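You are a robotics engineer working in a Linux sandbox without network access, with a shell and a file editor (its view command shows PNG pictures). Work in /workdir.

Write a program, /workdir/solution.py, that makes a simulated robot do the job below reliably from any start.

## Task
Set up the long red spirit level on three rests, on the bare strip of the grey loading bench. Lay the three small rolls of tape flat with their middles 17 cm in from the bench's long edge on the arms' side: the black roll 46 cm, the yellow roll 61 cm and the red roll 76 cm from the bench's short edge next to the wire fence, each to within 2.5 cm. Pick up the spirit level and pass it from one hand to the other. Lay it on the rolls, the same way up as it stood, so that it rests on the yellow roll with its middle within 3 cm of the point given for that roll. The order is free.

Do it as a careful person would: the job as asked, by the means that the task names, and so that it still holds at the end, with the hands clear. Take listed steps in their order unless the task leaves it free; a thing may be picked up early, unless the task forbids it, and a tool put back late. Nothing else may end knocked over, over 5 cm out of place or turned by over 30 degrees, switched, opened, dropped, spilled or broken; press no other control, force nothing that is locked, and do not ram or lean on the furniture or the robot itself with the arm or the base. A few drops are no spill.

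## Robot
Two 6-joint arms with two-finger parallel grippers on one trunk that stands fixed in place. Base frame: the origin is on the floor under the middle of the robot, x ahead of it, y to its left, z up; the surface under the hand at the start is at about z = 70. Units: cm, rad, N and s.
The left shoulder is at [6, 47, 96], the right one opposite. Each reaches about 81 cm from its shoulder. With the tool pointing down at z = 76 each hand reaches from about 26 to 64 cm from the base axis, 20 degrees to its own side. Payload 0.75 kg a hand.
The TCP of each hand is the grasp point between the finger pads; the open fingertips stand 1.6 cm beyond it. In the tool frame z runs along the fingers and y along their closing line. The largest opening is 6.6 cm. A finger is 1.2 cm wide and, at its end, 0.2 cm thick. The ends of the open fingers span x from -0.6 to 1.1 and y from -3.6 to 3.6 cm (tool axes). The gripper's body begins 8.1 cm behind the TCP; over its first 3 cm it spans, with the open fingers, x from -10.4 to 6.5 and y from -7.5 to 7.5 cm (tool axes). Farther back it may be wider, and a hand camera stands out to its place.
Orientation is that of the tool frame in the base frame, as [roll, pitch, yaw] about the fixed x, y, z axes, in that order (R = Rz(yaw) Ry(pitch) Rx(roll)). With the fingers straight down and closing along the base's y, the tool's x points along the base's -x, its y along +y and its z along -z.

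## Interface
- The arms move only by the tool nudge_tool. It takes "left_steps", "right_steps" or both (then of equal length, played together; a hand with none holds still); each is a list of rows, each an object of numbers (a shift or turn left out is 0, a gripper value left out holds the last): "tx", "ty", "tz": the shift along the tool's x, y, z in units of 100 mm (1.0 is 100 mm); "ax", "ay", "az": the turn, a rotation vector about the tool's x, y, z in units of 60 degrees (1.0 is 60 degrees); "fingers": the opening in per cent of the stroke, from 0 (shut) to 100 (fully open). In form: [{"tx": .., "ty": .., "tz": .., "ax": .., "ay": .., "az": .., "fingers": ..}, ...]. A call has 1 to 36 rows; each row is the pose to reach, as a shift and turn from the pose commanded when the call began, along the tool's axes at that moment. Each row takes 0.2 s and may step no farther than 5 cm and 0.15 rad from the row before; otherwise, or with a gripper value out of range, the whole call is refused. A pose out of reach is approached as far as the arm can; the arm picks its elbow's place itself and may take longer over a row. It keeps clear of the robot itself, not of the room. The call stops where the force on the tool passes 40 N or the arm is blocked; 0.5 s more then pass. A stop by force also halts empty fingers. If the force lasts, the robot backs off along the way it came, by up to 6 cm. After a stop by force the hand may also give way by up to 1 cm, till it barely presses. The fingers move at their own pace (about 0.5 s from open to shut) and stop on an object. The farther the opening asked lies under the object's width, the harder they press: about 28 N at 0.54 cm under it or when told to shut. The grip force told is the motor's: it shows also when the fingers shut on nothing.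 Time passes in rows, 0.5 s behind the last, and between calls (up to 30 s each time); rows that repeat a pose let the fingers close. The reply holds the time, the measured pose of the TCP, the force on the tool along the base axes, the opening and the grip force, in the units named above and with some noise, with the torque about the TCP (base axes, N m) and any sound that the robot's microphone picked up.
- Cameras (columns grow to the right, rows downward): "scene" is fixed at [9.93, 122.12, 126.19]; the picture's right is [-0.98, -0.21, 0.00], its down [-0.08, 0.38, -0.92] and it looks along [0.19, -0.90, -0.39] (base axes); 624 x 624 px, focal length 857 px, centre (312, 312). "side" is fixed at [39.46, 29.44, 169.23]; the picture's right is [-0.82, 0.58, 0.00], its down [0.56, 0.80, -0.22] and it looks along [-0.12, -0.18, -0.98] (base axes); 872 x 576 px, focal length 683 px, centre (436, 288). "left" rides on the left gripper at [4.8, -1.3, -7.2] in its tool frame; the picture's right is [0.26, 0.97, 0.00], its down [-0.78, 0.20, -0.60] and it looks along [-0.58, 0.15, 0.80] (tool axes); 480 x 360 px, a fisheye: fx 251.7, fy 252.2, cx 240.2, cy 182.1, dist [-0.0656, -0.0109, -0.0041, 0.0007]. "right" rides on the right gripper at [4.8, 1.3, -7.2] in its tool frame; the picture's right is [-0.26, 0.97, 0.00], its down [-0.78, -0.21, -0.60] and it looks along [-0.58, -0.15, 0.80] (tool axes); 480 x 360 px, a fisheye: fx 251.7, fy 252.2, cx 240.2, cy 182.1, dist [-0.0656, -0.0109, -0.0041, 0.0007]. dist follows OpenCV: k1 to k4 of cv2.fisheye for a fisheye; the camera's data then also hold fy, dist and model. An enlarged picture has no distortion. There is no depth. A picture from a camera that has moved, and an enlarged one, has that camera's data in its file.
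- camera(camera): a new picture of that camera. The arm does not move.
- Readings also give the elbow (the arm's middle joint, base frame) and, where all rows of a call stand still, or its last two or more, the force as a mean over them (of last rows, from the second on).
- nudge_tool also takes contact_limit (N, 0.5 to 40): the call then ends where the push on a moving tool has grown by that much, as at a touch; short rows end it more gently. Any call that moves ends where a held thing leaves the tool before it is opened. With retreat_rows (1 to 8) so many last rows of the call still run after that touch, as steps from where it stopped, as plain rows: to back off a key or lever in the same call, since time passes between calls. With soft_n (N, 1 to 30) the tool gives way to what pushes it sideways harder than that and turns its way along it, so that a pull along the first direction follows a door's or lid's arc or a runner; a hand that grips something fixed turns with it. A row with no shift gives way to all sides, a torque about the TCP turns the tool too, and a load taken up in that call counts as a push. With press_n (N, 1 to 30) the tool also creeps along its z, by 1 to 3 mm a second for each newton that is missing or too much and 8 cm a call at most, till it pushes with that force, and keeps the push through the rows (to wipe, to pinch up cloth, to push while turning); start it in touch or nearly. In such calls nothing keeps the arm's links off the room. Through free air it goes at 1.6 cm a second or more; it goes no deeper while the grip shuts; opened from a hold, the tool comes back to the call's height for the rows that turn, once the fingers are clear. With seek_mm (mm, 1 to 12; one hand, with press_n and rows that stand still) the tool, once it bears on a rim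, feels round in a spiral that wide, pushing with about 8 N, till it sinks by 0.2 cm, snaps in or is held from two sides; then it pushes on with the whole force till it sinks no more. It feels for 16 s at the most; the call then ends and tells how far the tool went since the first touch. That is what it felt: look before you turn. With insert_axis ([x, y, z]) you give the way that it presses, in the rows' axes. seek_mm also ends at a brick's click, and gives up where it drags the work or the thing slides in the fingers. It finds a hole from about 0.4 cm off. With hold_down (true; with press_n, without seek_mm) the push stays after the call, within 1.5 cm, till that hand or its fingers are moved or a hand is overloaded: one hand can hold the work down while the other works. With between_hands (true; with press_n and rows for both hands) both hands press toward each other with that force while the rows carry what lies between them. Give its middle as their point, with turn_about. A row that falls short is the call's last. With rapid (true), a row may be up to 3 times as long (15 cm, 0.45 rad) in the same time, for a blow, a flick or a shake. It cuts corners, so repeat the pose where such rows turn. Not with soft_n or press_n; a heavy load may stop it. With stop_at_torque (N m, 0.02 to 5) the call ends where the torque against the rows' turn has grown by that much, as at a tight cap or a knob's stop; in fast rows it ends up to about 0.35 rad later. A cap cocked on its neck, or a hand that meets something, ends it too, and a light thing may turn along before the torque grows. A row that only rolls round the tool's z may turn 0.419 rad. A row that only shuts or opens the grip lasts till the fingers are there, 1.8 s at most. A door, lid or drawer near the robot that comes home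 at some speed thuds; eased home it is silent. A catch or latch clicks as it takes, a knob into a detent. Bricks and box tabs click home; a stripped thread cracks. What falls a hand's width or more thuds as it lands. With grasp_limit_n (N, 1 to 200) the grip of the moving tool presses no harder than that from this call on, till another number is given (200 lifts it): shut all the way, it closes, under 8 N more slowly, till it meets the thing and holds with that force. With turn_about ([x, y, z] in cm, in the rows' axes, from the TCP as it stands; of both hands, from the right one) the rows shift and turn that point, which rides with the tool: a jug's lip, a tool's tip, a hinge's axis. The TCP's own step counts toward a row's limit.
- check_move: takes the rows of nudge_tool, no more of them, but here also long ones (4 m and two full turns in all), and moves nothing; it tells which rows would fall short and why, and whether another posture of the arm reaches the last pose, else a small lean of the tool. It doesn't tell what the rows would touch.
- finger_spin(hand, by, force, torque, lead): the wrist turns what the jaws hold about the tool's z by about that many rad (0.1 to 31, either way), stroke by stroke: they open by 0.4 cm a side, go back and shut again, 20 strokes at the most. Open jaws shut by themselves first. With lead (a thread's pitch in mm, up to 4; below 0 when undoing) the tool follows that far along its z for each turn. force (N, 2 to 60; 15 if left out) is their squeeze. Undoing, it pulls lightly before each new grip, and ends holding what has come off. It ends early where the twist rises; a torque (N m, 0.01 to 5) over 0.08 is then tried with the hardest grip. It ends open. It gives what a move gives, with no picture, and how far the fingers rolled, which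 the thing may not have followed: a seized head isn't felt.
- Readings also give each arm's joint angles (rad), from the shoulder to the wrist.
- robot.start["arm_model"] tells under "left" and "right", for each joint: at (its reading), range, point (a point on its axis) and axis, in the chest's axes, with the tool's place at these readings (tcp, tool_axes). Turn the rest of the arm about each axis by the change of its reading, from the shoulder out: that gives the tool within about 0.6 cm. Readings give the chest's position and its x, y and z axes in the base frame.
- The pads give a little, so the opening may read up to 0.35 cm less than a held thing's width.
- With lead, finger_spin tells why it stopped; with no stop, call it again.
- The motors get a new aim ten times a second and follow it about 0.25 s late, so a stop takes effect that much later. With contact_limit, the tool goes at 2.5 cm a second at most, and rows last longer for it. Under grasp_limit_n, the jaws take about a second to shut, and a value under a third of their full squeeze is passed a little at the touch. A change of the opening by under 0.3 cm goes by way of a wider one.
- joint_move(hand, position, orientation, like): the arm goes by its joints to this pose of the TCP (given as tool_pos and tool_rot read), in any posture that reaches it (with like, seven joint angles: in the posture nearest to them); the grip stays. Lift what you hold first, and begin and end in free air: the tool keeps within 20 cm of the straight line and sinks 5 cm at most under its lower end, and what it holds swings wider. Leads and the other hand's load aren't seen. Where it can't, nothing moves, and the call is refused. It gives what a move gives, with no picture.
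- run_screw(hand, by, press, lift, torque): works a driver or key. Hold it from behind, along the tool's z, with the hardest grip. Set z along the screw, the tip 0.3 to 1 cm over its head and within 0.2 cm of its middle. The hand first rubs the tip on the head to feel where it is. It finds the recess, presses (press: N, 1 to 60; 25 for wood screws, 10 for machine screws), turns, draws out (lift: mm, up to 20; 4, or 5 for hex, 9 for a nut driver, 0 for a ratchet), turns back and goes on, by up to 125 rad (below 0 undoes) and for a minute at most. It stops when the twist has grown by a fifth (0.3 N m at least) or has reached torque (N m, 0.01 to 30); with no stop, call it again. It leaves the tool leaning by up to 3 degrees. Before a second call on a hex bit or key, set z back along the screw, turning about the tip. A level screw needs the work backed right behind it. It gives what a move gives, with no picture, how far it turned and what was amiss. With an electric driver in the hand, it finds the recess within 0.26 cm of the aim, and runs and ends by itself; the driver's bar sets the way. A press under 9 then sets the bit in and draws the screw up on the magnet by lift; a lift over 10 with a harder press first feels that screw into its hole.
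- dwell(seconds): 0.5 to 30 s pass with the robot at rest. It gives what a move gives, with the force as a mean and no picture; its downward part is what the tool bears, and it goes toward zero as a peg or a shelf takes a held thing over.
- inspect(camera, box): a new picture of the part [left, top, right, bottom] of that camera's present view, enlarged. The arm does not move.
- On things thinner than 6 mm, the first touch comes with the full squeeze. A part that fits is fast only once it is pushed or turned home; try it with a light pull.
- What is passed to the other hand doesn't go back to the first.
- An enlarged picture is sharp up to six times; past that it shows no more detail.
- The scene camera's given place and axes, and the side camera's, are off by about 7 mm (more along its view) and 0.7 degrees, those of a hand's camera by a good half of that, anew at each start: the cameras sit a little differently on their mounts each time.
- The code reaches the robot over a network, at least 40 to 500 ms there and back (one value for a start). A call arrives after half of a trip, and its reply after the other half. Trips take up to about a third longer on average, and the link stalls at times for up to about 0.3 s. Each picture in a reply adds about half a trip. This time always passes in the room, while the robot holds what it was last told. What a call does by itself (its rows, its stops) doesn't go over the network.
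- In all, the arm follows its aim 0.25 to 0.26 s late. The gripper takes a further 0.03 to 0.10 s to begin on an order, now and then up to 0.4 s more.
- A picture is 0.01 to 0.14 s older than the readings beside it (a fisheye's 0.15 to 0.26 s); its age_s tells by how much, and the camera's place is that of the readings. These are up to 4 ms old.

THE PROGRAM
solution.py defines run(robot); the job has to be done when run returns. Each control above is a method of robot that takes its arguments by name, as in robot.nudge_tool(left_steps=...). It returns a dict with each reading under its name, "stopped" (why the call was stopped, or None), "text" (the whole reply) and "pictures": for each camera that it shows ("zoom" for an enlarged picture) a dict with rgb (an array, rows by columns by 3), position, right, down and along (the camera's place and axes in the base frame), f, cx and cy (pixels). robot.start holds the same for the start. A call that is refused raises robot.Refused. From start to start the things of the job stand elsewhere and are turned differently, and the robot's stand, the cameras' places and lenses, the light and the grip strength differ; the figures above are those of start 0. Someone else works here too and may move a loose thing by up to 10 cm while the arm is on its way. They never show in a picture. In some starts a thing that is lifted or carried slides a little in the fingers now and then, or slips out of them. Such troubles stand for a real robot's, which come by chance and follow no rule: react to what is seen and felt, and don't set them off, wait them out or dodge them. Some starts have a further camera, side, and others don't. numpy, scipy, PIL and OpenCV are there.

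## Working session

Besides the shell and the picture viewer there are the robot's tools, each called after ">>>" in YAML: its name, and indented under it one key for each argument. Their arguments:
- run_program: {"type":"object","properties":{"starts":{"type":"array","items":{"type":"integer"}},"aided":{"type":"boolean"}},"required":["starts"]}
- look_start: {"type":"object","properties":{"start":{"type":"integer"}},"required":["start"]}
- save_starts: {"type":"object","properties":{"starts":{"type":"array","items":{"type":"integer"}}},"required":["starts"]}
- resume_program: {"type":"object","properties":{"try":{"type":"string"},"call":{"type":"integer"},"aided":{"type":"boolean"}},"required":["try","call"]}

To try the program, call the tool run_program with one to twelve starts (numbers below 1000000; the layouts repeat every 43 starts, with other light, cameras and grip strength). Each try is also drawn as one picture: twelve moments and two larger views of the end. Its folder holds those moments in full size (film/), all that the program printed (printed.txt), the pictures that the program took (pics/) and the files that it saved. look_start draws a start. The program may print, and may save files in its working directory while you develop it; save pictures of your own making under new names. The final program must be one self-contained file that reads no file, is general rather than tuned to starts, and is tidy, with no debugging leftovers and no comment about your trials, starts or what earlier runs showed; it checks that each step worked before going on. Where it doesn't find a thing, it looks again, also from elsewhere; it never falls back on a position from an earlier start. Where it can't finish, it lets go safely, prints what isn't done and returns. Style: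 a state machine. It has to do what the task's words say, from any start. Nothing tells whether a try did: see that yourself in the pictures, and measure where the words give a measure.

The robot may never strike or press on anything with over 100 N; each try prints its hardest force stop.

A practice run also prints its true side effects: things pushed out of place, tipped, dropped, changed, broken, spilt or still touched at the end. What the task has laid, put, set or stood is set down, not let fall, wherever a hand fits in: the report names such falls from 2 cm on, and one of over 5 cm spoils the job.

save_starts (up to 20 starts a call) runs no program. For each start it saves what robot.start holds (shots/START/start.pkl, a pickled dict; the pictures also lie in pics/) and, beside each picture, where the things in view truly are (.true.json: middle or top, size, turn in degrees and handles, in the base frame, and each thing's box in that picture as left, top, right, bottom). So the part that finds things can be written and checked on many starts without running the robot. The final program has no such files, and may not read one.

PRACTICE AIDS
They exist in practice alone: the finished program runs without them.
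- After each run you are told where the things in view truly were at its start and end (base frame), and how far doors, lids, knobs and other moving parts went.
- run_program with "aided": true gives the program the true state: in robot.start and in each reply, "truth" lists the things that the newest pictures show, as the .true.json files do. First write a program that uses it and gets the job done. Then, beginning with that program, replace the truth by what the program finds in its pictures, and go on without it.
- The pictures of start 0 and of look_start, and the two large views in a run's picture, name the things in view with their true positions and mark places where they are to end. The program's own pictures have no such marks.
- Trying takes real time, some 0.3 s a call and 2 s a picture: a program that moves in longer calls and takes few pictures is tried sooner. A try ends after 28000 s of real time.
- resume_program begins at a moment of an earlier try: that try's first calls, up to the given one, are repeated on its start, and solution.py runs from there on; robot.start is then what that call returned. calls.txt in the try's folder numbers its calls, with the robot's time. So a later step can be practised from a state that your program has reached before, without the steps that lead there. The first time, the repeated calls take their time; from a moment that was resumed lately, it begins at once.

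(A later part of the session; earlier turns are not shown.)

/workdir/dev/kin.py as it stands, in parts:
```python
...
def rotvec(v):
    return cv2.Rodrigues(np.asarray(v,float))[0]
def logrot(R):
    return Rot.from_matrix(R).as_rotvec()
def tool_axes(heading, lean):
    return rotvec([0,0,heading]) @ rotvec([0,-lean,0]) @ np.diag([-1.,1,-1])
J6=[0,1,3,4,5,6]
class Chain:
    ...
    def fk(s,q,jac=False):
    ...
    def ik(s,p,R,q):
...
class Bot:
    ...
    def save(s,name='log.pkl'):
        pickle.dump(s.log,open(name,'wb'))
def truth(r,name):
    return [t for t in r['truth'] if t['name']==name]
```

>>> run_program:
  starts: [2,3,8]
  aided: true

```text
start 2: the program ran to its end; ended at 189 s after 170 calls; force stops 0; side effects: none; picture: runs/005_start2/film.png
truly, at the start (base frame, cm): insulating tape middle [47.8, 20.8, 70.9], turned -38.0 degrees; loading bench bare strip top [49.5, 0.0, 70.0], turned 90.0 degrees; insulating tape middle [56.4, -32.3, 70.9], turned 12.0 degrees; insulating tape middle [48.2, -2.7, 70.9], turned -48.0 degrees; spirit level middle [36.5, -3.6, 72.6], turned 90.0 degrees; battery cell middle [78.2, 6.3, 84.7], turned 90.0 degrees; battery cell middle [78.2, 18.7, 84.7], turned 90.0 degrees; battery cell middle [78.3, -18.6, 84.7], turned 90.0 degrees; battery cell middle [78.3, -6.2, 84.7], turned 90.0 degrees; microfibre cloth middle [49.8, 46.8, 70.3], its own corners [[40.5, 56.6, 70.3], [39.9, 38.0, 70.3], [58.5, 37.3, 70.3], [59.1, 55.9, 70.3]], 100% lying open; battery cell middle [78.3, 31.2, 84.7], turned 90.0 degrees; battery cell middle [78.3, -31.2, 84.7], turned 90.0 degrees
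truly, at the end (base frame, cm): insulating tape middle [47.8, 20.8, 70.9], turned -38.0 degrees; loading bench bare strip top [49.5, 0.0, 70.0], turned 90.0 degrees; insulating tape middle [56.4, -32.3, 70.9], turned 12.0 degrees; insulating tape middle [48.2, -2.7, 70.9], turned -48.0 degrees; spirit level middle [36.5, -3.6, 72.6], turned 90.0 degrees; microfibre cloth middle [49.8, 46.8, 70.3], its own corners [[40.5, 56.6, 70.3], [39.9, 38.0, 70.3], [58.5, 37.3, 70.3], [59.1, 55.9, 70.3]], 100% lying open
6 0.1 None t 145.8
left go [36.2 11.6 87.2] err [-0.11  0.23 -1.08] [1.3 0.4 0.1] F [11.2, -13.2, -4.2] w 6.6 0.1 None t 149.1
left go [35.2 10.3 86. ] err [0.07 0.33 0.2 ] [ 0.1 -0.5  0.1] F [4.3, -4.0, 2.4] w 6.6 0.1 None t 151.1
left go [34.3 10.4 85.9] err [ 0.04  0.32 -0.41] [ 0.5 -0.2  0. ] F [7.6, -8.0, -0.6] w 6.6 0.0 None t 152.0
left go [34.8 11.5 86.3] err [-0.23  0.35 -1.04] [1.1 0.4 0. ] F [10.0, -13.6, -5.3] w 6.6 0.0 None t 153.0
left go [34.5 11.7 85.8] err [-0.17  0.42 -0.83] [ 1.1  0.6 -0.1] F [9.0, -12.9, -3.5] w 6.6 0.0 None t 153.8
left go [35.5 12.2 87.1] err [-0.49  0.64 -1.33] [ 1.3  0.8 -0. ] F [0.2, -0.3, -9.9] w 6.6 0.0 None t 154.6
left go [35.7 12.1 87.4] err [-0.39  0.62 -1.21] [ 1.2  0.8 -0. ] F [-0.1, 0.1, -9.5] w 6.6 0.0 None t 155.4
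left go [43.9  7.  90.1] err [-0.36  0.41  0.43] [-0.4 -0.4  0.3] F [-15.5, 12.2, -2.3] w 6.6 0.1 None t 157.8
left go [34.1 21.7 87.7] err [-0.18  0.17 -0.67] [ 0.4  0.7 -0.4] F [10.9, -11.9, -3.5] w 6.6 0.0 None t 162.3
left go [46.8  4.1 84.9] err [-0.11  0.58  0.52] [-0.3 -0.5  0.4] F [-16.0, 16.6, -0.8] w 6.6 0.1 None t 165.8
left go [37.6  0.4 81.1] err [0.1  0.29 0.55] [-0.4 -0.5 -0.3] F [-9.9, 17.8, 2.2] w 6.6 0.0 None t 170.1
left go [36.9  0.7 81.2] err [ 0.14  0.39 -0.34] [ 0.5 -0.2  0. ] F [5.7, -11.8, -0.1] w 6.6 0.1 None t 172.1
left go [37.   0.7 82.2] err [-0.08  0.59 -1.44] [1.1 0.3 0.2] F [4.8, -8.5, -5.9] w 6.6 0.1 None t 172.9
left go [36.9  0.4 82.6] err [-0.17  0.8  -1.49] [1.4 0.4 0.2] F [-1.6, 5.4, -6.5] w 6.6 0.1 None t 173.8
left go [36.5  0.4 81.4] err [ 0.06  0.44 -0.37] [0.6 0.1 0.2] F [7.0, -12.5, -0.5] w 6.6 0.0 None t 174.6
left go [36.9  1.6 81.7] err [-0.38  0.45 -1.66] [1.7 0.7 0.3] F [10.3, -21.7, -6.2] w 6.6 0.0 None t 175.4
left go [36.7  2.1 81.4] err [-0.35  0.49 -1.62] [ 1.7  0.7 -0.2] F [9.9, -20.2, -6.5] w 6.6 0.2 None t 176.2
left go [43.5 15.  88. ] err [-0.32  0.33 -1.56] [0.9 1.  0.2] F [3.3, -3.1, -8.1] w 6.6 0.1 None t 178.6
left go [43.5 15.  88. ] err [-0.3   0.32 -1.47] [0.9 0.9 0.1] F [2.3, -2.6, -7.1] w 4.59 0.1 None t 180.4
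left go [43.5 15.  88. ] err [-0.32  0.33 -1.26] [1.  1.1 0.2] F [-1.6, 0.8, -7.8] w 2.99 0.0 None t 182.1
left go [43.5 15.  88. ] err [-0.29  0.33 -1.21] [0.9 1.  0.2] F [7.2, -6.7, -3.7] w 1.3 0.1 None t 183.9
left go [43.5 15.  88. ] err [-0.25  0.31 -1.18] [0.9 1.  0.2] F [6.9, -6.9, -3.2] w 0.0 26.3 None t 185.7
left go [30 42 98] err [ 0.17  0.12 -0.23] [-0.7  0.  -0.1] F [12.8, -2.0, -0.2] w 6.6 0.0 None t 188.6

start 3: the program ran to its end; ended at 195 s after 170 calls; force stops 0; side effects: none; picture: runs/005_start3/film.png
truly, at the start (base frame, cm): insulating tape middle [43.3, 27.5, 70.9], turned 159.0 degrees; loading bench bare strip top [44.5, 5.0, 70.0], turned 90.0 degrees; insulating tape middle [40.2, -27.7, 70.9], turned 105.0 degrees; insulating tape middle [41.0, 2.3, 70.9], turned -73.0 degrees; spirit level middle [31.2, 18.8, 72.6], turned 90.0 degrees; battery cell middle [73.2, 23.8, 84.7], turned 90.0 degrees; battery cell middle [73.3, 36.2, 84.7], turned 90.0 degrees; microfibre cloth middle [44.7, 51.8, 70.3], its own corners [[35.5, 61.6, 70.3], [34.9, 43.0, 70.3], [53.5, 42.4, 70.3], [54.1, 60.9, 70.3]], 100% lying open; battery cell middle [73.2, 11.3, 84.7], turned 90.0 degrees; battery cell middle [73.3, 48.6, 84.7], turned 90.0 degrees; battery cell middle [73.3, -13.6, 84.7], turned 90.0 degrees; battery cell middle [73.3, -1.2, 84.7], turned 90.0 degrees; battery cell middle [73.3, -26.1, 84.7], turned 90.0 degrees
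truly, at the end (base frame, cm): insulating tape middle [43.3, 27.5, 70.9], turned 159.0 degrees; loading bench bare strip top [44.5, 5.0, 70.0], turned 90.0 degrees; insulating tape middle [40.2, -27.7, 70.9], turned 105.0 degrees; insulating tape middle [41.0, 2.3, 70.9], turned -73.0 degrees; spirit level middle [31.2, 18.8, 72.6], turned 90.0 degrees; microfibre cloth middle [44.7, 51.8, 70.3], its own corners [[35.5, 61.6, 70.3], [34.9, 43.0, 70.3], [53.5, 42.4, 70.3], [54.1, 60.9, 70.3]], 100% lying open
1] w 6.6 0.1 None t 152.9
left go [29.5  0.8 83.1] err [0.23 0.27 0.17] [ 0.2 -0.7 -0.3] F [-8.0, 18.2, 1.1] w 6.6 0.0 None t 155.7
left go [30.3  0.1 83.7] err [0.   0.04 0.19] [ 0.1 -0.8 -0.1] F [-9.7, 21.0, -0.1] w 6.6 0.1 None t 157.9
left go [31.6  0.3 83.4] err [0.04 0.08 0.18] [ 0.2 -0.7  0. ] F [-10.6, 21.3, 0.5] w 6.6 0.2 None t 158.8
left go [32.2  0.5 83.6] err [0.05 0.06 0.16] [ 0.2 -0.7  0. ] F [-10.4, 20.5, 0.5] w 6.6 0.1 None t 159.6
left go [31.9  0.1 84.2] err [ 0.24  0.34 -0.11] [ 0.4 -0.7  0. ] F [-9.1, 20.8, -0.8] w 6.6 0.1 None t 160.5
left go [31.3 -0.  86.6] err [ 0.08  0.44 -1.78] [ 2.1  0.2 -0.1] F [-2.9, 6.6, -6.8] w 6.6 0.1 None t 161.3
left go [31.1  0.6 87.2] err [ 0.12  0.13 -1.7 ] [ 2.1  0.2 -0.1] F [10.5, -23.6, -2.4] w 6.6 0.0 None t 162.1
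left go [32.7 -0.4 95.7] err [ 0.01  0.22 -2.24] [ 2.5  0.6 -0.1] F [0.5, 0.8, -8.4] w 6.6 0.1 None t 163.4
left go [27.6  4.5 85.4] err [ 0.33 -0.22  0.14] [ 0.3 -1.   0.2] F [1.6, -4.8, -0.3] w 6.6 0.0 None t 168.6
left go [26.9 14.7 86.9] err [-0.12  0.31 -0.73] [ 0.9 -0.2 -0.2] F [-5.2, 6.7, -6.0] w 6.6 0.0 None t 172.0
left go [32.8 11.5 91.9] err [-0.25  0.09  0.19] [-0.  -0.8  0.1] F [-10.7, 14.5, -2.2] w 6.6 0.0 None t 174.6
left go [32.2 12.1 90.3] err [ 0.  -0.1  0.2] [ 0.3 -0.5  0.1] F [6.2, -7.7, 3.6] w 6.6 0.0 None t 176.8
left go [32.1 13.  90.6] err [-0.09 -0.06 -0.96] [1.4 0.3 0.2] F [12.2, -16.4, -1.2] w 6.6 0.1 None t 177.6
left go [32.7 12.8 92. ] err [-0.29  0.28 -1.48] [1.8 0.6 0.2] F [-0.9, 0.4, -9.1] w 6.6 0.1 None t 178.4
left go [32.6 13.1 94. ] err [-0.21  0.32 -1.51] [1.7 0.6 0.2] F [-0.7, 1.3, -10.2] w 6.6 0.0 None t 179.3
left go [33.2 13.3 93.6] err [-0.27  0.32 -0.94] [1.5 0.5 0.1] F [-2.5, 1.3, -5.7] w 6.6 0.1 None t 180.1
left go [33.9 15.1 93. ] err [ 0.01  0.02 -1.15] [1.4 0.5 0.2] F [13.1, -16.8, 0.4] w 6.6 0.1 None t 181.0
left go [38.5 15.  88. ] err [-0.01  0.07  0.49] [-0.2 -0.5 -0.3] F [-6.6, 5.7, 3.9] w 6.6 0.1 None t 184.8
left go [38.5 15.  88. ] err [0.03 0.1  0.47] [-0.1 -0.6  0.1] F [-4.8, 5.1, 2.2] w 4.62 0.1 None t 186.7
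left go [38.5 15.  88. ] err [0.06 0.13 0.47] [-0.  -0.7  0. ] F [-4.4, 5.2, 2.6] w 2.99 0.0 None t 188.3
left go [38.5 15.  88. ] err [0.02 0.11 0.4 ] [ 0.  -0.4  0.1] F [-11.8, 11.5, -1.2] w 1.31 0.1 None t 190.1
left go [38.5 15.  88. ] err [0.07 0.11 0.42] [ 0.1 -0.5 -0. ] F [-10.2, 9.3, 0.2] w 0.05 21.6 None t 192.0
left go [30 42 98] err [ 0.42 -0.11 -0.02] [-0.1  0.1  0. ] F [14.1, -2.6, 0.8] w 6.59 0.0 None t 195.2

start 8: the program ran to its end; ended at 203 s after 170 calls; force stops 0; side effects: none; picture: runs/005_start8/film.png
truly, at the start (base frame, cm): insulating tape middle [50.3, 23.8, 70.9], turned -179.0 degrees; loading bench bare strip top [39.5, 0.0, 70.0], turned 90.0 degrees; insulating tape middle [49.2, -19.7, 70.9], turned 33.0 degrees; insulating tape middle [44.0, -5.2, 70.9], turned -56.0 degrees; spirit level middle [27.9, -2.4, 72.6], turned 90.0 degrees; battery cell middle [68.2, 18.8, 84.7], turned 90.0 degrees; battery cell middle [68.2, 6.3, 84.7], turned 90.0 degrees; battery cell middle [68.3, 31.2, 84.7], turned 90.0 degrees; battery cell middle [68.3, -6.2, 84.7], turned 90.0 degrees; microfibre cloth middle [39.8, 46.8, 70.3], its own corners [[30.5, 56.6, 70.3], [29.9, 38.0, 70.3], [48.5, 37.4, 70.3], [49.1, 55.9, 70.3]], 100% lying open; battery cell middle [68.3, 43.6, 84.7], turned 90.0 degrees; battery cell middle [68.3, -18.6, 84.7], turned 90.0 degrees; battery cell middle [68.3, -31.1, 84.7], turned 90.0 degrees
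truly, at the end (base frame, cm): insulating tape middle [50.3, 23.8, 70.9], turned -179.0 degrees; loading bench bare strip top [39.5, 0.0, 70.0], turned 90.0 degrees; insulating tape middle [49.2, -19.7, 70.9], turned 33.0 degrees; insulating tape middle [44.0, -5.2, 70.9], turned -56.0 degrees; spirit level middle [27.9, -2.4, 72.6], turned 90.0 degrees; microfibre cloth middle [39.8, 46.8, 70.3], its own corners [[30.5, 56.6, 70.3], [29.9, 38.0, 70.3], [48.5, 37.4, 70.3], [49.1, 55.9, 70.3]], 100% lying open; battery cell middle [68.3, -43.5, 84.7], turned 90.0 degrees; battery cell middle [68.3, 43.6, 84.7], turned 90.0 degrees; battery cell middle [68.3, 31.2, 84.7], turned 90.0 degrees; battery cell middle [68.3, -31.1, 84.7], turned 90.0 degrees
5.7] err [-0.06 -0.14 -0.63] [ 1.   0.3 -0.1] F [8.9, -12.8, 0.9] w 6.61 0.1 None t 162.0
left go [30.4 11.5 96.9] err [-0.27  0.18 -1.09] [ 0.8  0.4 -0.3] F [-0.9, -0.6, -9.0] w 6.61 0.1 None t 164.4
left go [29.5 12.3 97.2] err [ 0.27 -0.12 -0.5 ] [ 0.3 -0.2 -0. ] F [10.5, -10.4, -2.5] w 6.61 0.1 None t 165.4
left go [30.6 12.6 98.6] err [-0.3   0.16 -1.11] [ 1.1  0.6 -0.1] F [-1.7, -0.1, -9.2] w 6.61 0.1 None t 166.3
left go [30.5 12.8 99.3] err [-0.29  0.09 -1.1 ] [ 1.1  0.5 -0.5] F [-1.7, -1.5, -9.1] w 6.61 0.1 None t 167.2
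left go [ 30.8  13.9 100.8] err [-0.26  0.02 -1.03] [ 0.9  0.6 -0.1] F [-0.6, -1.5, -9.3] w 6.61 0.0 None t 168.0
left go [ 30.   14.1 100.9] err [ 0.25 -0.13 -0.42] [ 0.5 -0.1 -0.1] F [11.2, -9.8, 0.4] w 6.61 0.0 None t 168.9
left go [27.2 20.3 93.9] err [ 0.18 -0.1   0.64] [-1.2 -0.8 -0.3] F [0.5, 0.3, 3.4] w 6.61 0.2 None t 172.2
left go [22.1 -0.9 83.5] err [0.28 0.32 0.22] [-0.  -1.   0.4] F [-5.4, 18.3, 0.6] w 6.61 0.0 None t 176.5
left go [24.1  4.9 86.9] err [ 0.01 -0.07 -1.09] [ 1.1 -0.5 -0.7] F [8.1, -17.4, -4.5] w 6.61 0.0 None t 179.3
left go [32.9 12.9 94.7] err [-0.2  -0.14 -0.75] [ 1.   0.5 -0.4] F [9.2, -13.5, 0.7] w 6.61 0.0 None t 182.4
left go [32.7 12.7 94.5] err [ 0.05  0.07 -0.5 ] [ 0.9  0.4 -0.1] F [5.3, -7.0, 0.7] w 6.61 0.0 None t 184.8
left go [32.6 11.7 93.8] err [-0.08  0.38  0.35] [ 0.2 -0.1 -0. ] F [-6.8, 11.8, -0.1] w 6.61 0.0 None t 185.6
left go [31.1 13.4 94.1] err [ 0.19 -0.06 -0.67] [ 1.   0.4 -0.1] F [9.9, -11.7, 0.1] w 6.61 0.0 None t 186.5
left go [30.7 13.7 93.6] err [ 0.21  0.01 -0.65] [1.1 0.4 0. ] F [9.9, -13.2, 0.5] w 6.61 0.1 None t 187.4
left go [29.7 15.2 94.7] err [ 0.3  -0.19 -0.54] [ 0.5  0.  -0. ] F [7.5, -11.9, -1.6] w 6.61 0.0 None t 188.2
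left go [29.  15.3 95.3] err [ 0.23 -0.13 -0.6 ] [ 0.5  0.1 -0.1] F [8.2, -10.4, -3.3] w 6.61 0.0 None t 189.1
left go [33.5 15.  88. ] err [-0.15  0.16  0.32] [-0.1 -0.6 -0.4] F [-9.9, 10.5, 1.6] w 6.61 0.1 None t 191.9
left go [33.5 15.  88. ] err [-0.03  0.09  0.35] [-0.2 -0.6 -0.2] F [-9.3, 11.0, -1.6] w 4.58 0.0 None t 193.9
left go [33.5 15.  88. ] err [0.   0.08 0.37] [-0.2 -0.7 -0.2] F [-7.9, 7.1, 0.4] w 3.01 0.0 None t 195.8
left go [33.5 15.  88. ] err [0.02 0.06 0.38] [-0.2 -0.7 -0.2] F [-7.6, 7.6, 0.2] w 1.32 0.0 None t 197.5
left go [33.5 15.  88. ] err [0.03 0.05 0.39] [-0.2 -0.7 -0.2] F [-2.9, 4.5, 0.6] w 0.0 25.6 None t 199.5
left go [30 42 98] err [ 0.25 -0.18 -0.14] [-0.7  0.  -0.1] F [12.5, -3.4, 1.2] w 6.59 0.1 None t 202.4
```

```bash
cd /workdir; cat > dev/an1.py <<'E'
import sys; sys.path.insert(0,'dev')
from kin import *
from PIL import Image, ImageDraw
W=300
S=Image.new('RGB',(6*W,6*220),'white'); D=ImageDraw.Draw(S)
row=0
for s in (2,3,8):
    log=pickle.load(open(f'runs/005_start{s}/log.pkl','rb'))
    st=log[0][2]
    for h in ('left','right'):
        ch=Chain(st,h); qp=np.array(st[h+'_joint angles'])[J6]
        X=[];Y=[];E=[];L=[]
        for name,k,r,cmd in log[1:]:
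            if name!='nudge_tool' or h+'_steps' not in k: continue
            q=np.array(r[h+'_joint angles'])[J6]
            qc,ok=ch.ik(*cmd[h],q)
            p,R=ch.fk(q); E.append(p-r[h+'_tool_pos'])
            X.append(q-qp); Y.append(qc-q); qp=q
        X=np.array(X);Y=np.array(Y)
        print(s,h,'fk err',np.abs(E).max(0).round(2))
        for j in range(6):
            pos=Y[X[:,j]>0.01,j]; neg=Y[X[:,j]<-0.01,j]
            print('   j',j,'pos %.1f±%.1f neg %.1f±%.1f mrad'%(pos.mean()*1e3,pos.std()*1e3,neg.mean()*1e3,neg.std()*1e3))
            D.line([(j*W,row*220+110),(j*W+W,row*220+110)],fill='gray'); D.line([(j*W+150,row*220),(j*W+150,row*220+220)],fill='gray')
            for x,y in zip(X[:,j],Y[:,j]):
                u=j*W+150+np.sign(x)*np.sqrt(min(abs(x),0.5))*190; v=row*220+110-y*3000
                D.ellipse([u-2,v-2,u+2,v+2],fill='blue')
        row+=1
S.save('my/a.png')
E
python3 dev/an1.py
```

```text
2 left fk err [0.07 0.06 0.09]
   j 0 pos 2.9±1.4 neg -1.2±5.2 mrad
   j 1 pos 23.3±12.6 neg -17.7±5.9 mrad
   j 2 pos -4.4±10.3 neg -21.6±25.2 mrad
   j 3 pos 0.8±6.3 neg -2.3±4.4 mrad
   j 4 pos 11.7±11.6 neg 3.8±6.6 mrad
   j 5 pos 3.4±4.8 neg -3.4±7.4 mrad
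2 right fk err [0.06 0.07 0.1 ]
   j 0 pos 1.9±2.2 neg -3.9±3.6 mrad
   j 1 pos 14.7±2.9 neg -19.1±8.5 mrad
   j 2 pos 5.5±3.4 neg -11.8±6.5 mrad
   j 3 pos 1.4±5.5 neg 2.9±3.5 mrad
   j 4 pos 5.2±3.2 neg -1.7±4.3 mrad
   j 5 pos 3.4±3.2 neg -2.9±5.6 mrad
3 left fk err [0.07 0.06 0.09]
   j 0 pos 0.9±2.1 neg -4.1±2.9 mrad
   j 1 pos 9.8±3.1 neg -24.4±14.2 mrad
   j 2 pos 11.4±5.4 neg -11.1±5.3 mrad
   j 3 pos 14.5±10.3 neg 8.3±3.8 mrad
   j 4 pos 5.8±4.2 neg -4.5±6.9 mrad
   j 5 pos -0.5±4.2 neg -11.3±7.7 mrad
3 right fk err [0.06 0.07 0.06]
   j 0 pos 4.0±1.5 neg -2.8±2.8 mrad
   j 1 pos 13.1±3.6 neg -18.1±5.9 mrad
   j 2 pos 4.0±6.2 neg -10.3±5.2 mrad
   j 3 pos -3.6±7.4 neg -5.9±5.6 mrad
   j 4 pos 4.1±3.4 neg -2.4±6.1 mrad
   j 5 pos 7.2±5.2 neg -0.4±5.9 mrad
8 left fk err [0.06 0.05 0.06]
   j 0 pos 2.4±3.7 neg -4.4±2.7 mrad
   j 1 pos 14.9±3.1 neg -14.5±9.4 mrad
   j 2 pos 5.0±4.6 neg -13.7±4.4 mrad
   j 3 pos 8.1±10.4 neg 6.0±5.1 mrad
   j 4 pos 8.5±2.7 neg 1.2±6.5 mrad
   j 5 pos -0.3±4.3 neg -6.4±8.0 mrad
8 right fk err [0.07 0.07 0.07]
   j 0 pos 3.4±2.3 neg -3.6±2.0 mrad
   j 1 pos 15.0±3.1 neg -15.5±7.2 mrad
   j 2 pos 4.8±5.1 neg -11.9±3.1 mrad
   j 3 pos 3.4±5.5 neg -1.7±4.9 mrad
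   j 4 pos 8.3±3.0 neg -3.5±3.6 mrad
   j 5 pos 2.3±4.2 neg -4.5±3.8 mrad
```

View /workdir/my/a.png

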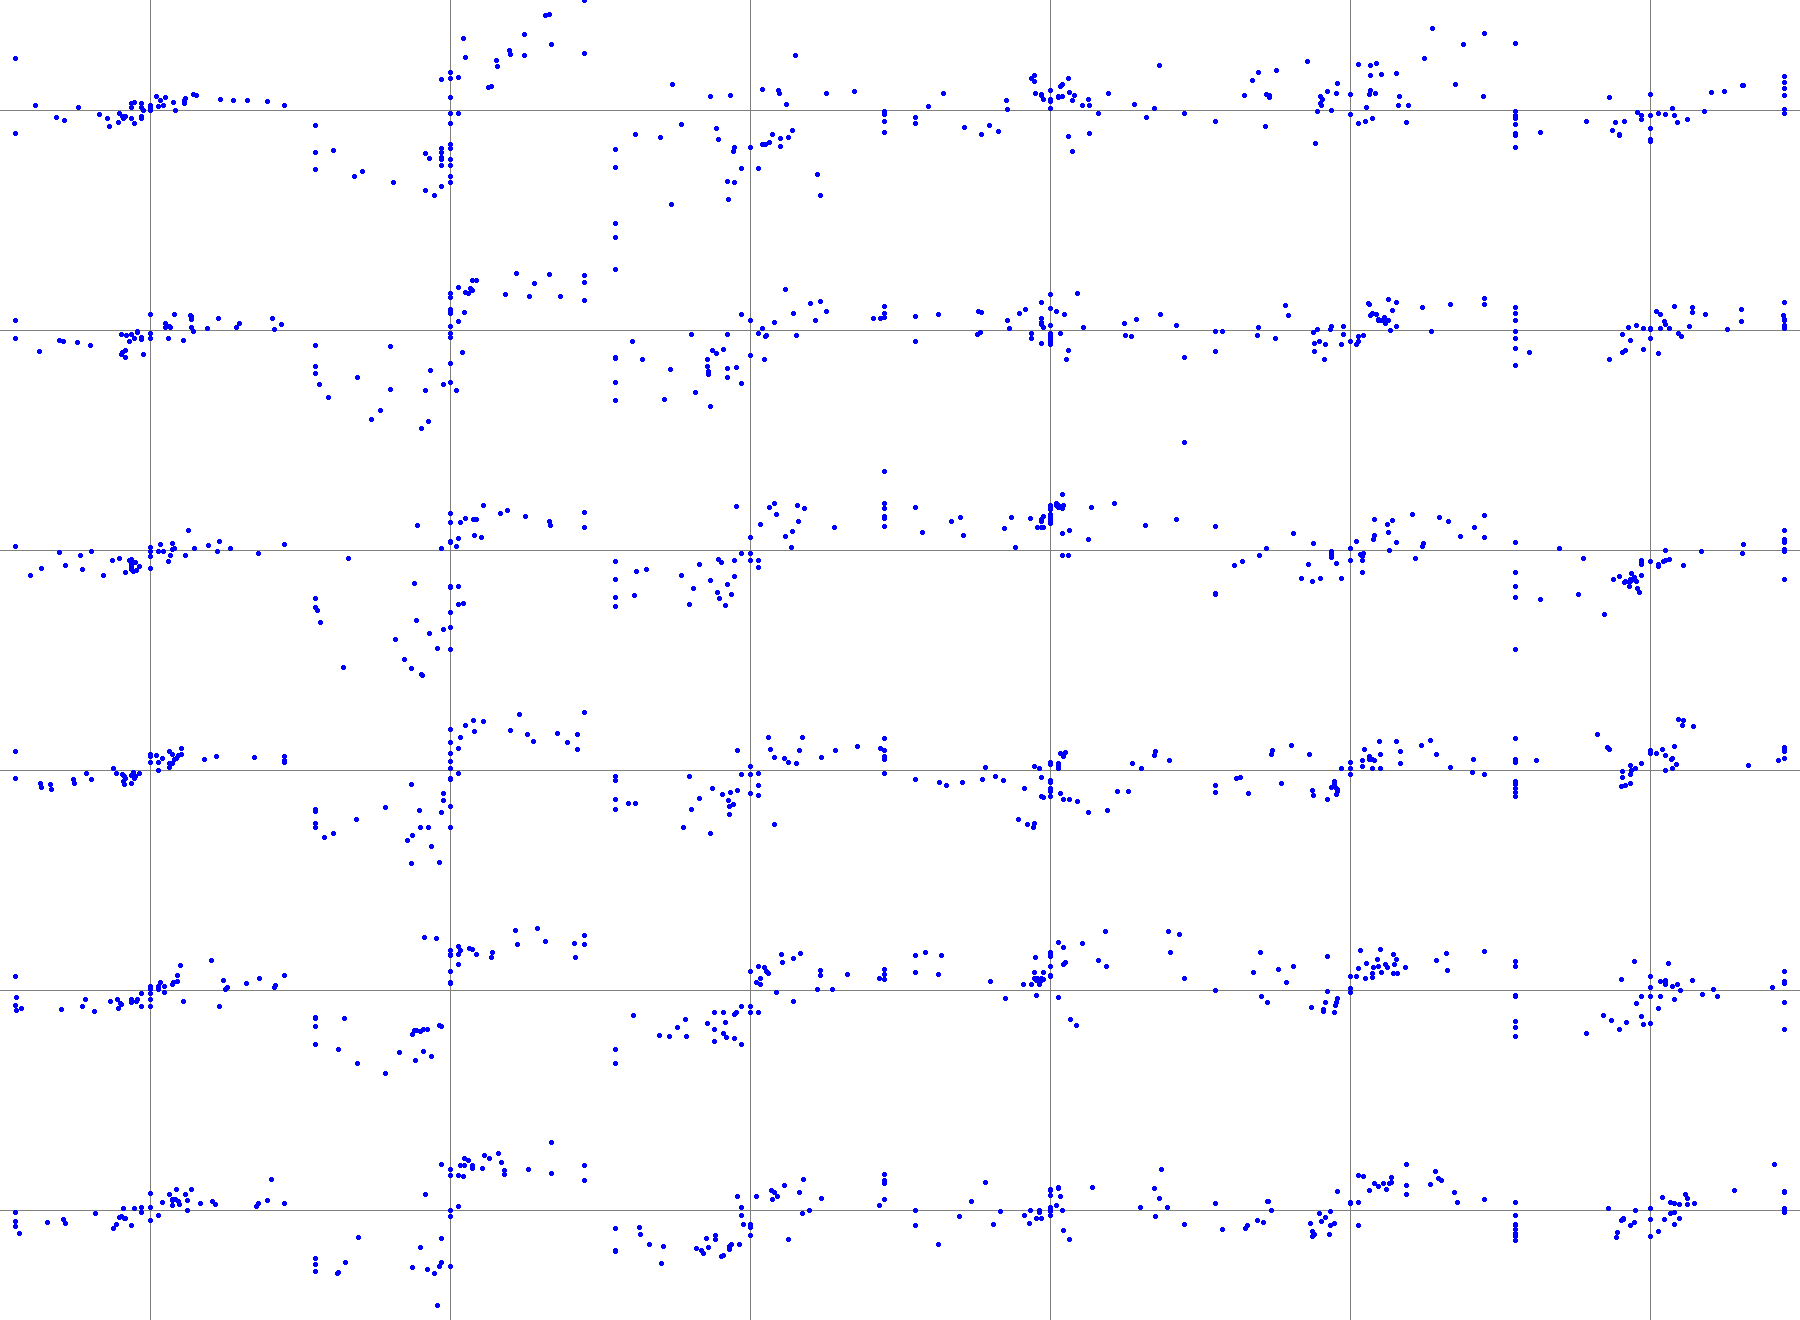

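```bash
cd /workdir; cat > dev/an2.py <<'E'
import sys; sys.path.insert(0,'dev')
from kin import *
from scipy.optimize import least_squares
np.set_printoptions(linewidth=200,suppress=True,precision=2)
for s in (2,3,8):
    log=pickle.load(open(f'runs/005_start{s}/log.pkl','rb'))
    st=log[0][2]
    for h in ('left','right'):
        ch=Chain(st,h)
        p0=np.array(st[h+'_tool_pos']);R0=Rot.from_euler('xyz',st[h+'_tool_rot']).as_matrix()
        dat=[]
        for name,k,r,cmd in log[1:]:
            if name not in('nudge_tool',) or h+'_steps' not in k: continue
            q=np.array(r[h+'_joint angles'])[J6]
            p,R,J,_=ch.fk(q,True)
            Jm=J.copy(); Jm[:3]/=100
            tau=Jm.T@np.r_[r[h+'_wrist_force'],r[h+'_wrist_torque']]
            dat.append((cmd[h],np.array(r[h+'_tool_pos']),Rot.from_euler('xyz',r[h+'_tool_rot']).as_matrix(),J,tau))
        def lag(x):
            A=rotvec(x[:3]); out=[]
            for (pc,Rc),p,R,J,tau in dat:
                pc=A@(pc-p0)+p0+x[3:6]; Rc=A@Rc
                out.append(np.linalg.solve(J,np.r_[pc-p,logrot(Rc@R.T)]))
            return np.array(out)
        T=np.array([d[4] for d in dat])
        f=lambda x:((lag(x)-T*x[6:12]*1e-3)*1e3).ravel()
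        o=least_squares(f,np.zeros(12),loss='soft_l1',f_scale=2)
        res=f(o.x).reshape(-1,6)
        print(s,h,'A',np.degrees(o.x[:3]),o.x[3:6],'mrad/Nm',o.x[6:],'res',1.48*np.median(np.abs(res),0),'tau sd',T.std(0), 'start tilt',np.degrees(logrot(tool_axes(0,0)@R0.T)))
E
python3 dev/an2.py; python3 -c "
import cv2,numpy as np,glob
fs=sorted(glob.glob('runs/005_start3/pics/*_right.png'))
ims=[cv2.imread(f) for f in fs[1:9]+fs[-4:]]
cv2.imwrite('my/a.png',np.vstack([np.hstack(ims[i:i+4]) for i in range(0,12,4)]))"
```

```text
2 left A [ 0.26 -0.04  0.05] [-0.03  0.14 -0.26] mrad/Nm [ -0.92  -2.61  -0.81  -2.37  -0.   -20.89] res [ 3.35 21.62 10.52  4.22  8.2   6.03] tau sd [0.6  1.81 4.23 0.19 2.95 0.04] start tilt [-0.49 -0.52  0.09]
2 right A [ 0.19 -0.28  0.16] [-0.05  0.02  0.22] mrad/Nm [ -1.75  -1.07  -1.78  -0.4    1.05 -33.3 ] res [ 3.61 14.56  4.8   3.46  4.8   3.37] tau sd [0.64 1.62 4.1  0.22 2.51 0.04] start tilt [ 0.49 -0.4  -0.09]
3 left A [ 0.13 -0.64  0.03] [-0.02 -0.04  0.33] mrad/Nm [ -1.71   1.27  -2.13   1.55   1.09 -68.43] res [ 2.75 17.94  5.45  3.61  5.98  4.32] tau sd [0.53 1.94 4.89 0.2  3.06 0.04] start tilt [-0.32 -0.4   0.04]
3 right A [ 0.41 -0.07  0.01] [-0.03  0.01  0.21] mrad/Nm [-2.64 -1.16 -1.84  2.43  0.37 23.61] res [ 3.74 17.29  3.27  3.59  6.92  6.29] tau sd [0.64 1.62 4.23 0.22 2.65 0.04] start tilt [ 0.66 -0.4  -0.09]
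8 left A [-0.38 -0.69 -0.14] [ 0.03 -0.03  0.44] mrad/Nm [-4.99 -1.07 -2.11  1.4   0.13 -2.08] res [ 3.   13.38  3.41  4.82  7.09  6.84] tau sd [0.52 1.47 4.13 0.19 2.45 0.05] start tilt [-0.61 -0.63 -0.02]
8 right A [ 0.39 -0.34 -0.04] [-0.04 -0.05  0.33] mrad/Nm [-3.37  0.16 -2.06 -1.17  0.84 10.39] res [ 2.66 13.38  3.05  4.65  7.34  6.02] tau sd [0.55 1.21 4.19 0.21 2.53 0.04] start tilt [ 0.38 -0.4  -0.09]
```

View /workdir/my/a.png

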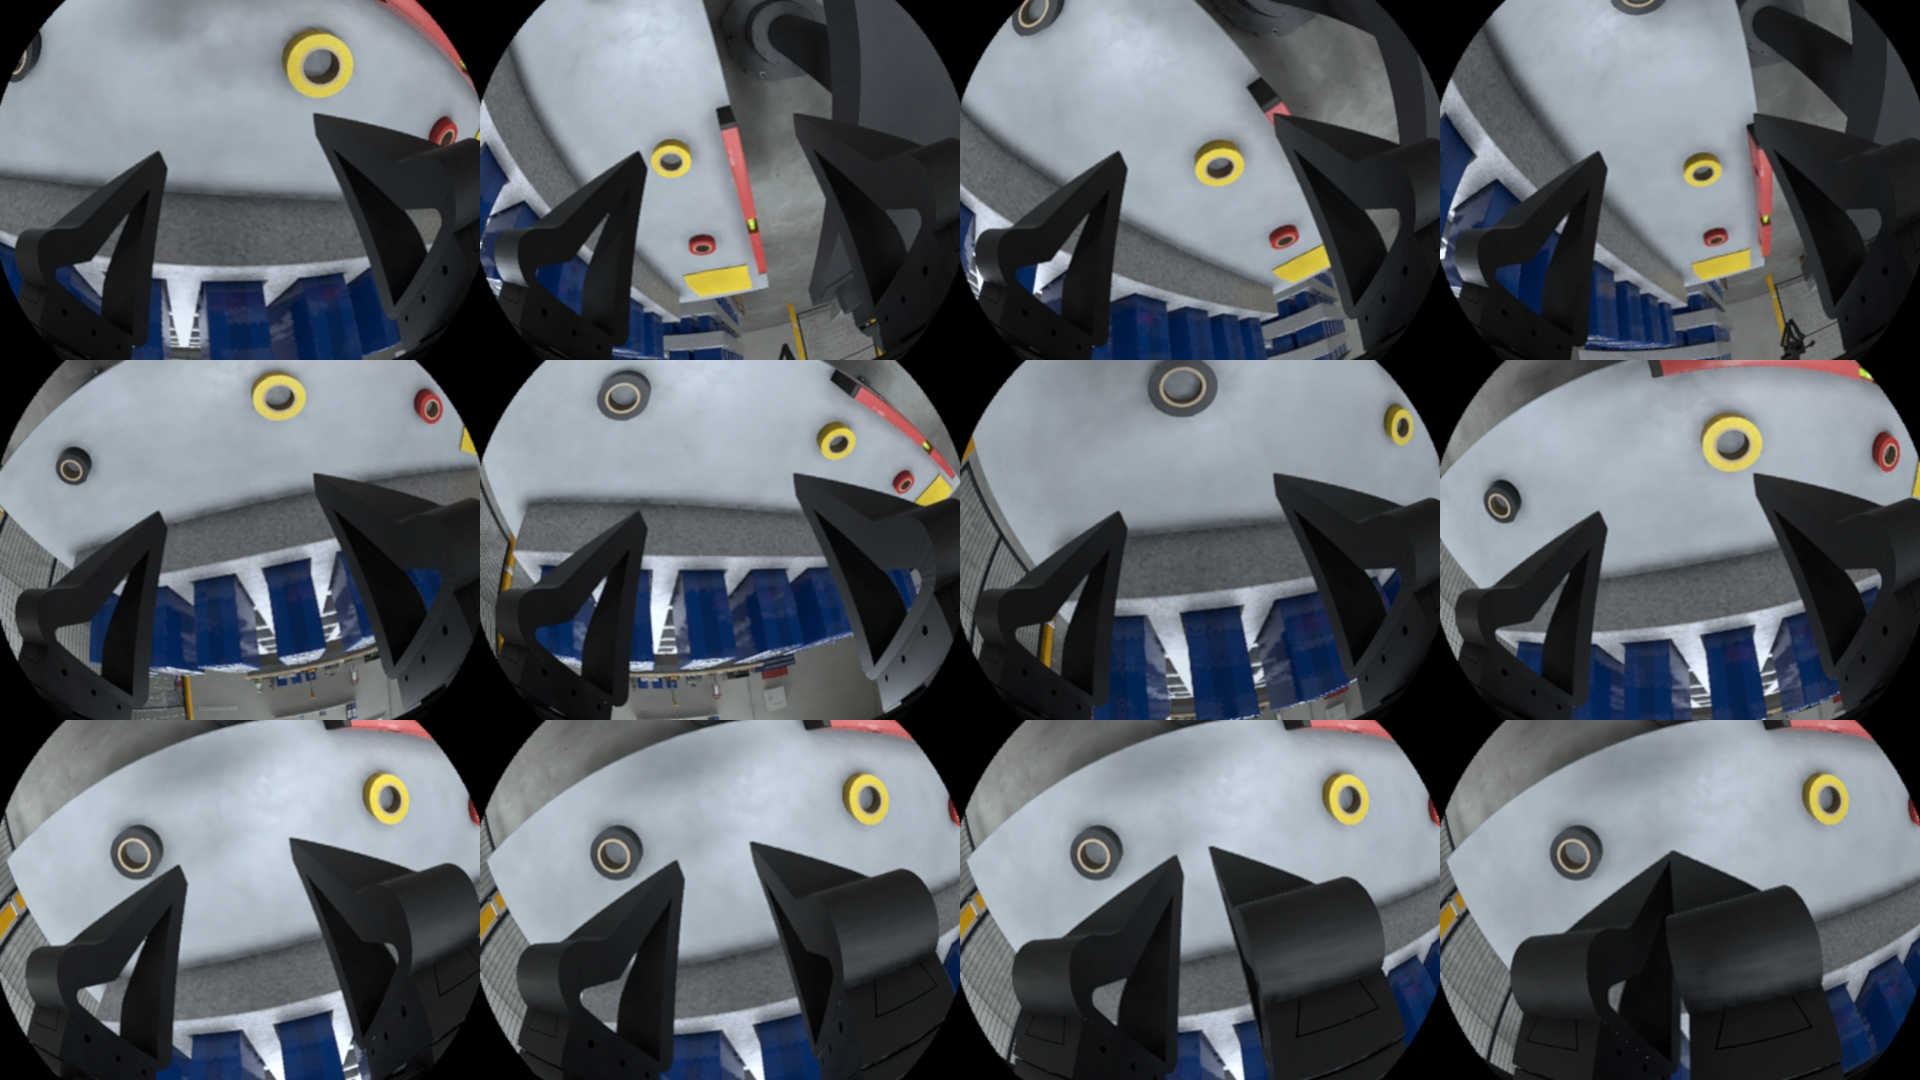

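```bash
cd /workdir; cat > dev/vis0.py <<'E'
import sys; sys.path.insert(0,'dev')
from kin import *
import json,glob
class View:
    def __init__(s,pic):
        s.rgb=pic['rgb']; s.pos=np.array(pic['position'],float)
        u,_,v=np.linalg.svd(np.column_stack([pic['right'],pic['down'],pic['along']])); s.R=u@v
        s.f=np.array([pic['f'],pic.get('fy',pic['f'])]); s.c=np.array([pic['cx'],pic['cy']])-0.5
        s.k=np.array(pic['dist']) if pic.get('model')=='fisheye' else None
    def project(s,P,R=None,pos=None):
        X=(np.asarray(P,float)-(s.pos if pos is None else pos))@(s.R if R is None else R)
        if s.k is None: return X[...,:2]/np.maximum(X[...,2:],1e-3)*s.f+s.c
        r=np.maximum(np.hypot(X[...,0],X[...,1]),1e-9); th=np.minimum(np.arctan2(r,X[...,2]),1.45); t2=th*th
        d=th*(1+t2*(s.k[0]+t2*(s.k[1]+t2*(s.k[2]+t2*s.k[3]))))
        return X[...,:2]*(d/r)[...,None]*s.f+s.c
    def top(s,z,x0,x1,y0,y1,res):
        X,Y=np.meshgrid(np.arange(x0,x1,res),np.arange(y0,y1,res),indexing='ij')
        uv=s.project(np.stack([X,Y,np.full_like(X,z)],-1)).astype(np.float32)
        return cv2.remap(s.rgb,uv[...,0],uv[...,1],cv2.INTER_LINEAR)
def start(s):
    d=pickle.load(open(f'shots/{s}/start.pkl','rb'))
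    th={}
    for f in glob.glob(f'shots/{s}/pics/*.true.json'):
        for t in json.load(open(f))['things']:
            th[(t['name'],tuple(t.get('centre',t.get('top'))))]=t
    d['truth']=list(th.values())
    return d
E
cat > dev/t.py <<'E'
from vis0 import *
ims=[]
for s in (0,4,11):
    d=start(s); v=View(d['pictures']['side']); row=[]
    for t in sorted(truth(d,'insulating tape'),key=lambda t:t['centre'][1]):
        x,y,_=t['centre']; row.append(v.top(71.9,x-7,x+7,y-7,y+7,0.05))
    v=View(d['pictures']['right'])
    for t in sorted(truth(d,'insulating tape'),key=lambda t:t['centre'][1])[:2]:
        x,y,_=t['centre']; row.append(v.top(71.9,x-7,x+7,y-7,y+7,0.05))
    ims.append(np.hstack([r[:280,:280] for r in row]))
d=start(1)
lv=cv2.resize(d['pictures']['scene']['rgb'][300:600,50:450],(700,525),interpolation=cv2.INTER_CUBIC)
d=start(6)
lv2=cv2.resize(d['pictures']['scene']['rgb'][310:610,130:530],(700,525),interpolation=cv2.INTER_CUBIC)
ims.append(np.hstack([lv,lv2]))
cv2.imwrite('my/a.png',np.vstack(ims)[:,:,::-1])
E
PYTHONPATH=dev python3 dev/t.py
```

```text
Traceback (most recent call last):
  File "/workdir/dev/t.py", line 1, in <module>
    from vis0 import *
  File "/workdir/dev/vis0.py", line 2, in <module>
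    from kin import *
  File "/workdir/dev/kin.py", line 2, in <module>
    import numpy as np, cv2
ModuleNotFoundError: No module named 'cv2'
```

View /workdir/my/a.png

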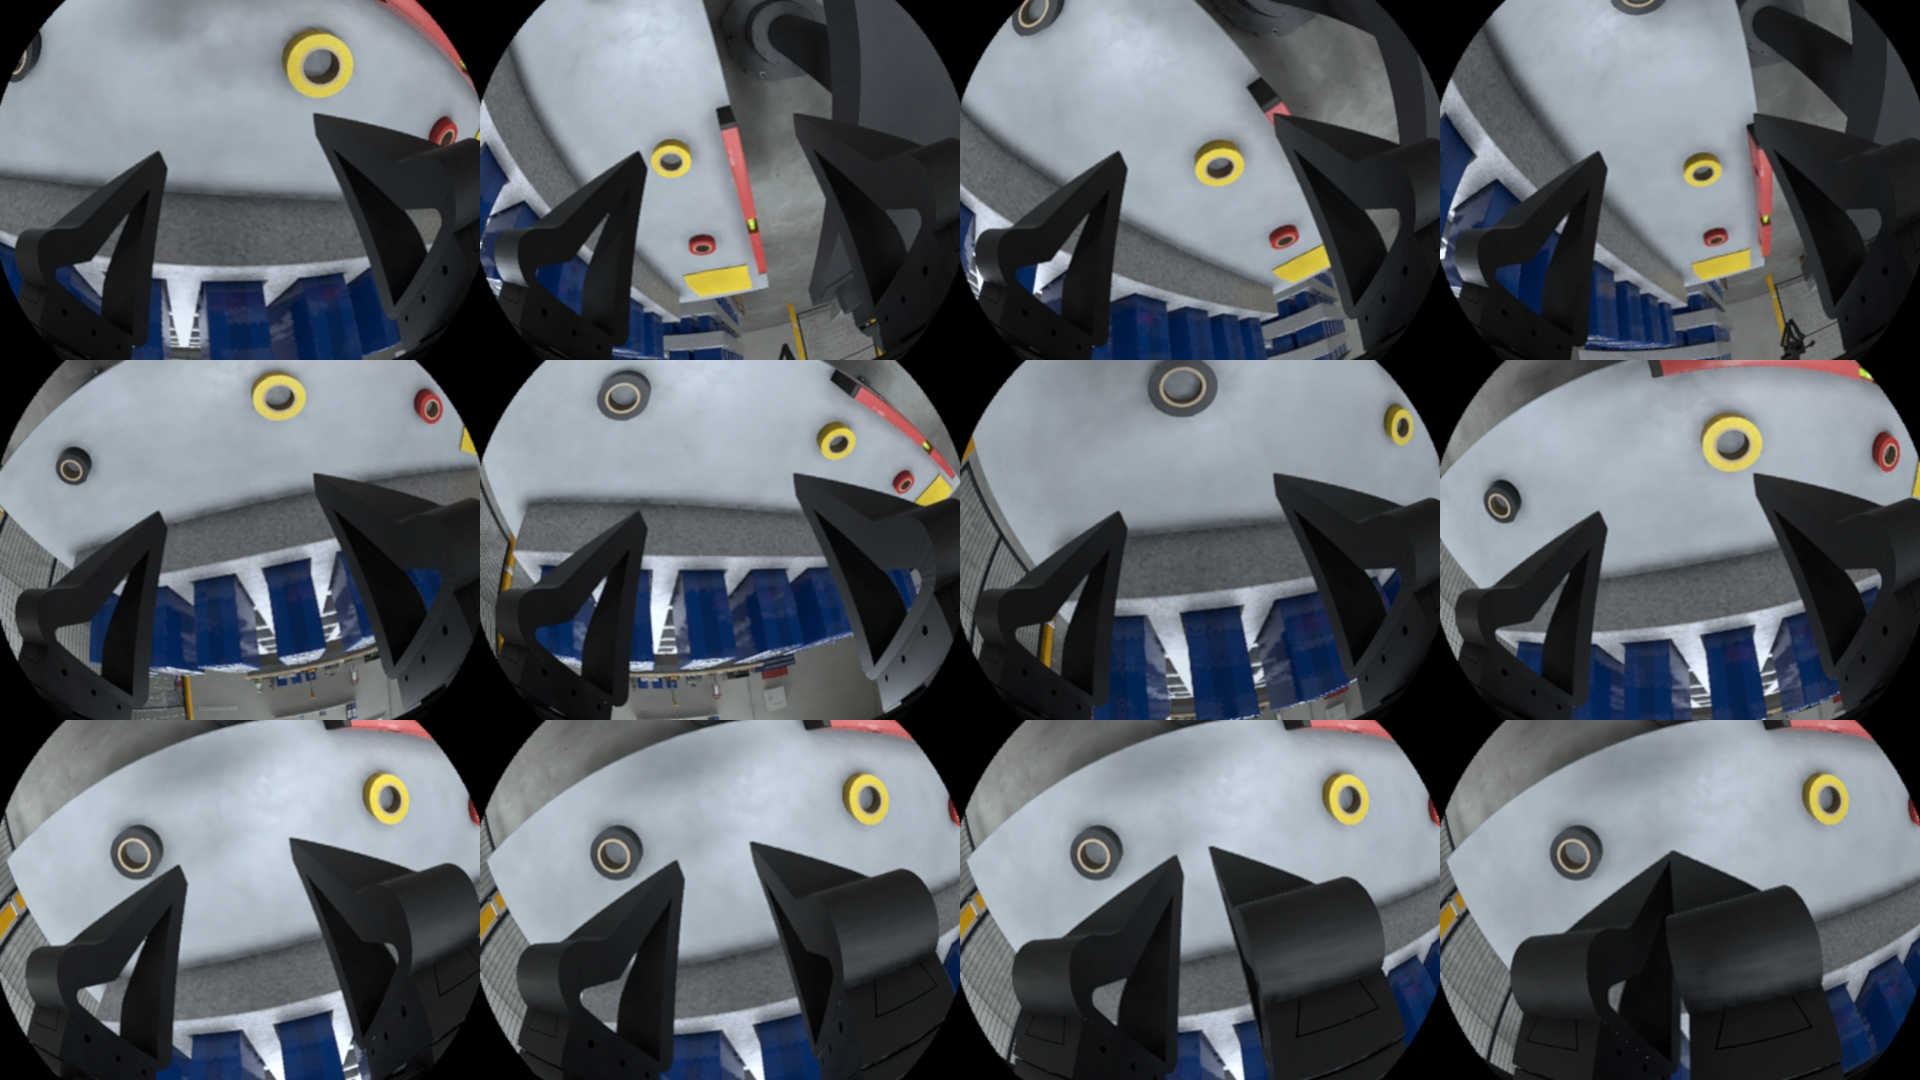

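```bash
cd /workdir; python3 dev/t.py && echo ok
```

```text
ok
```

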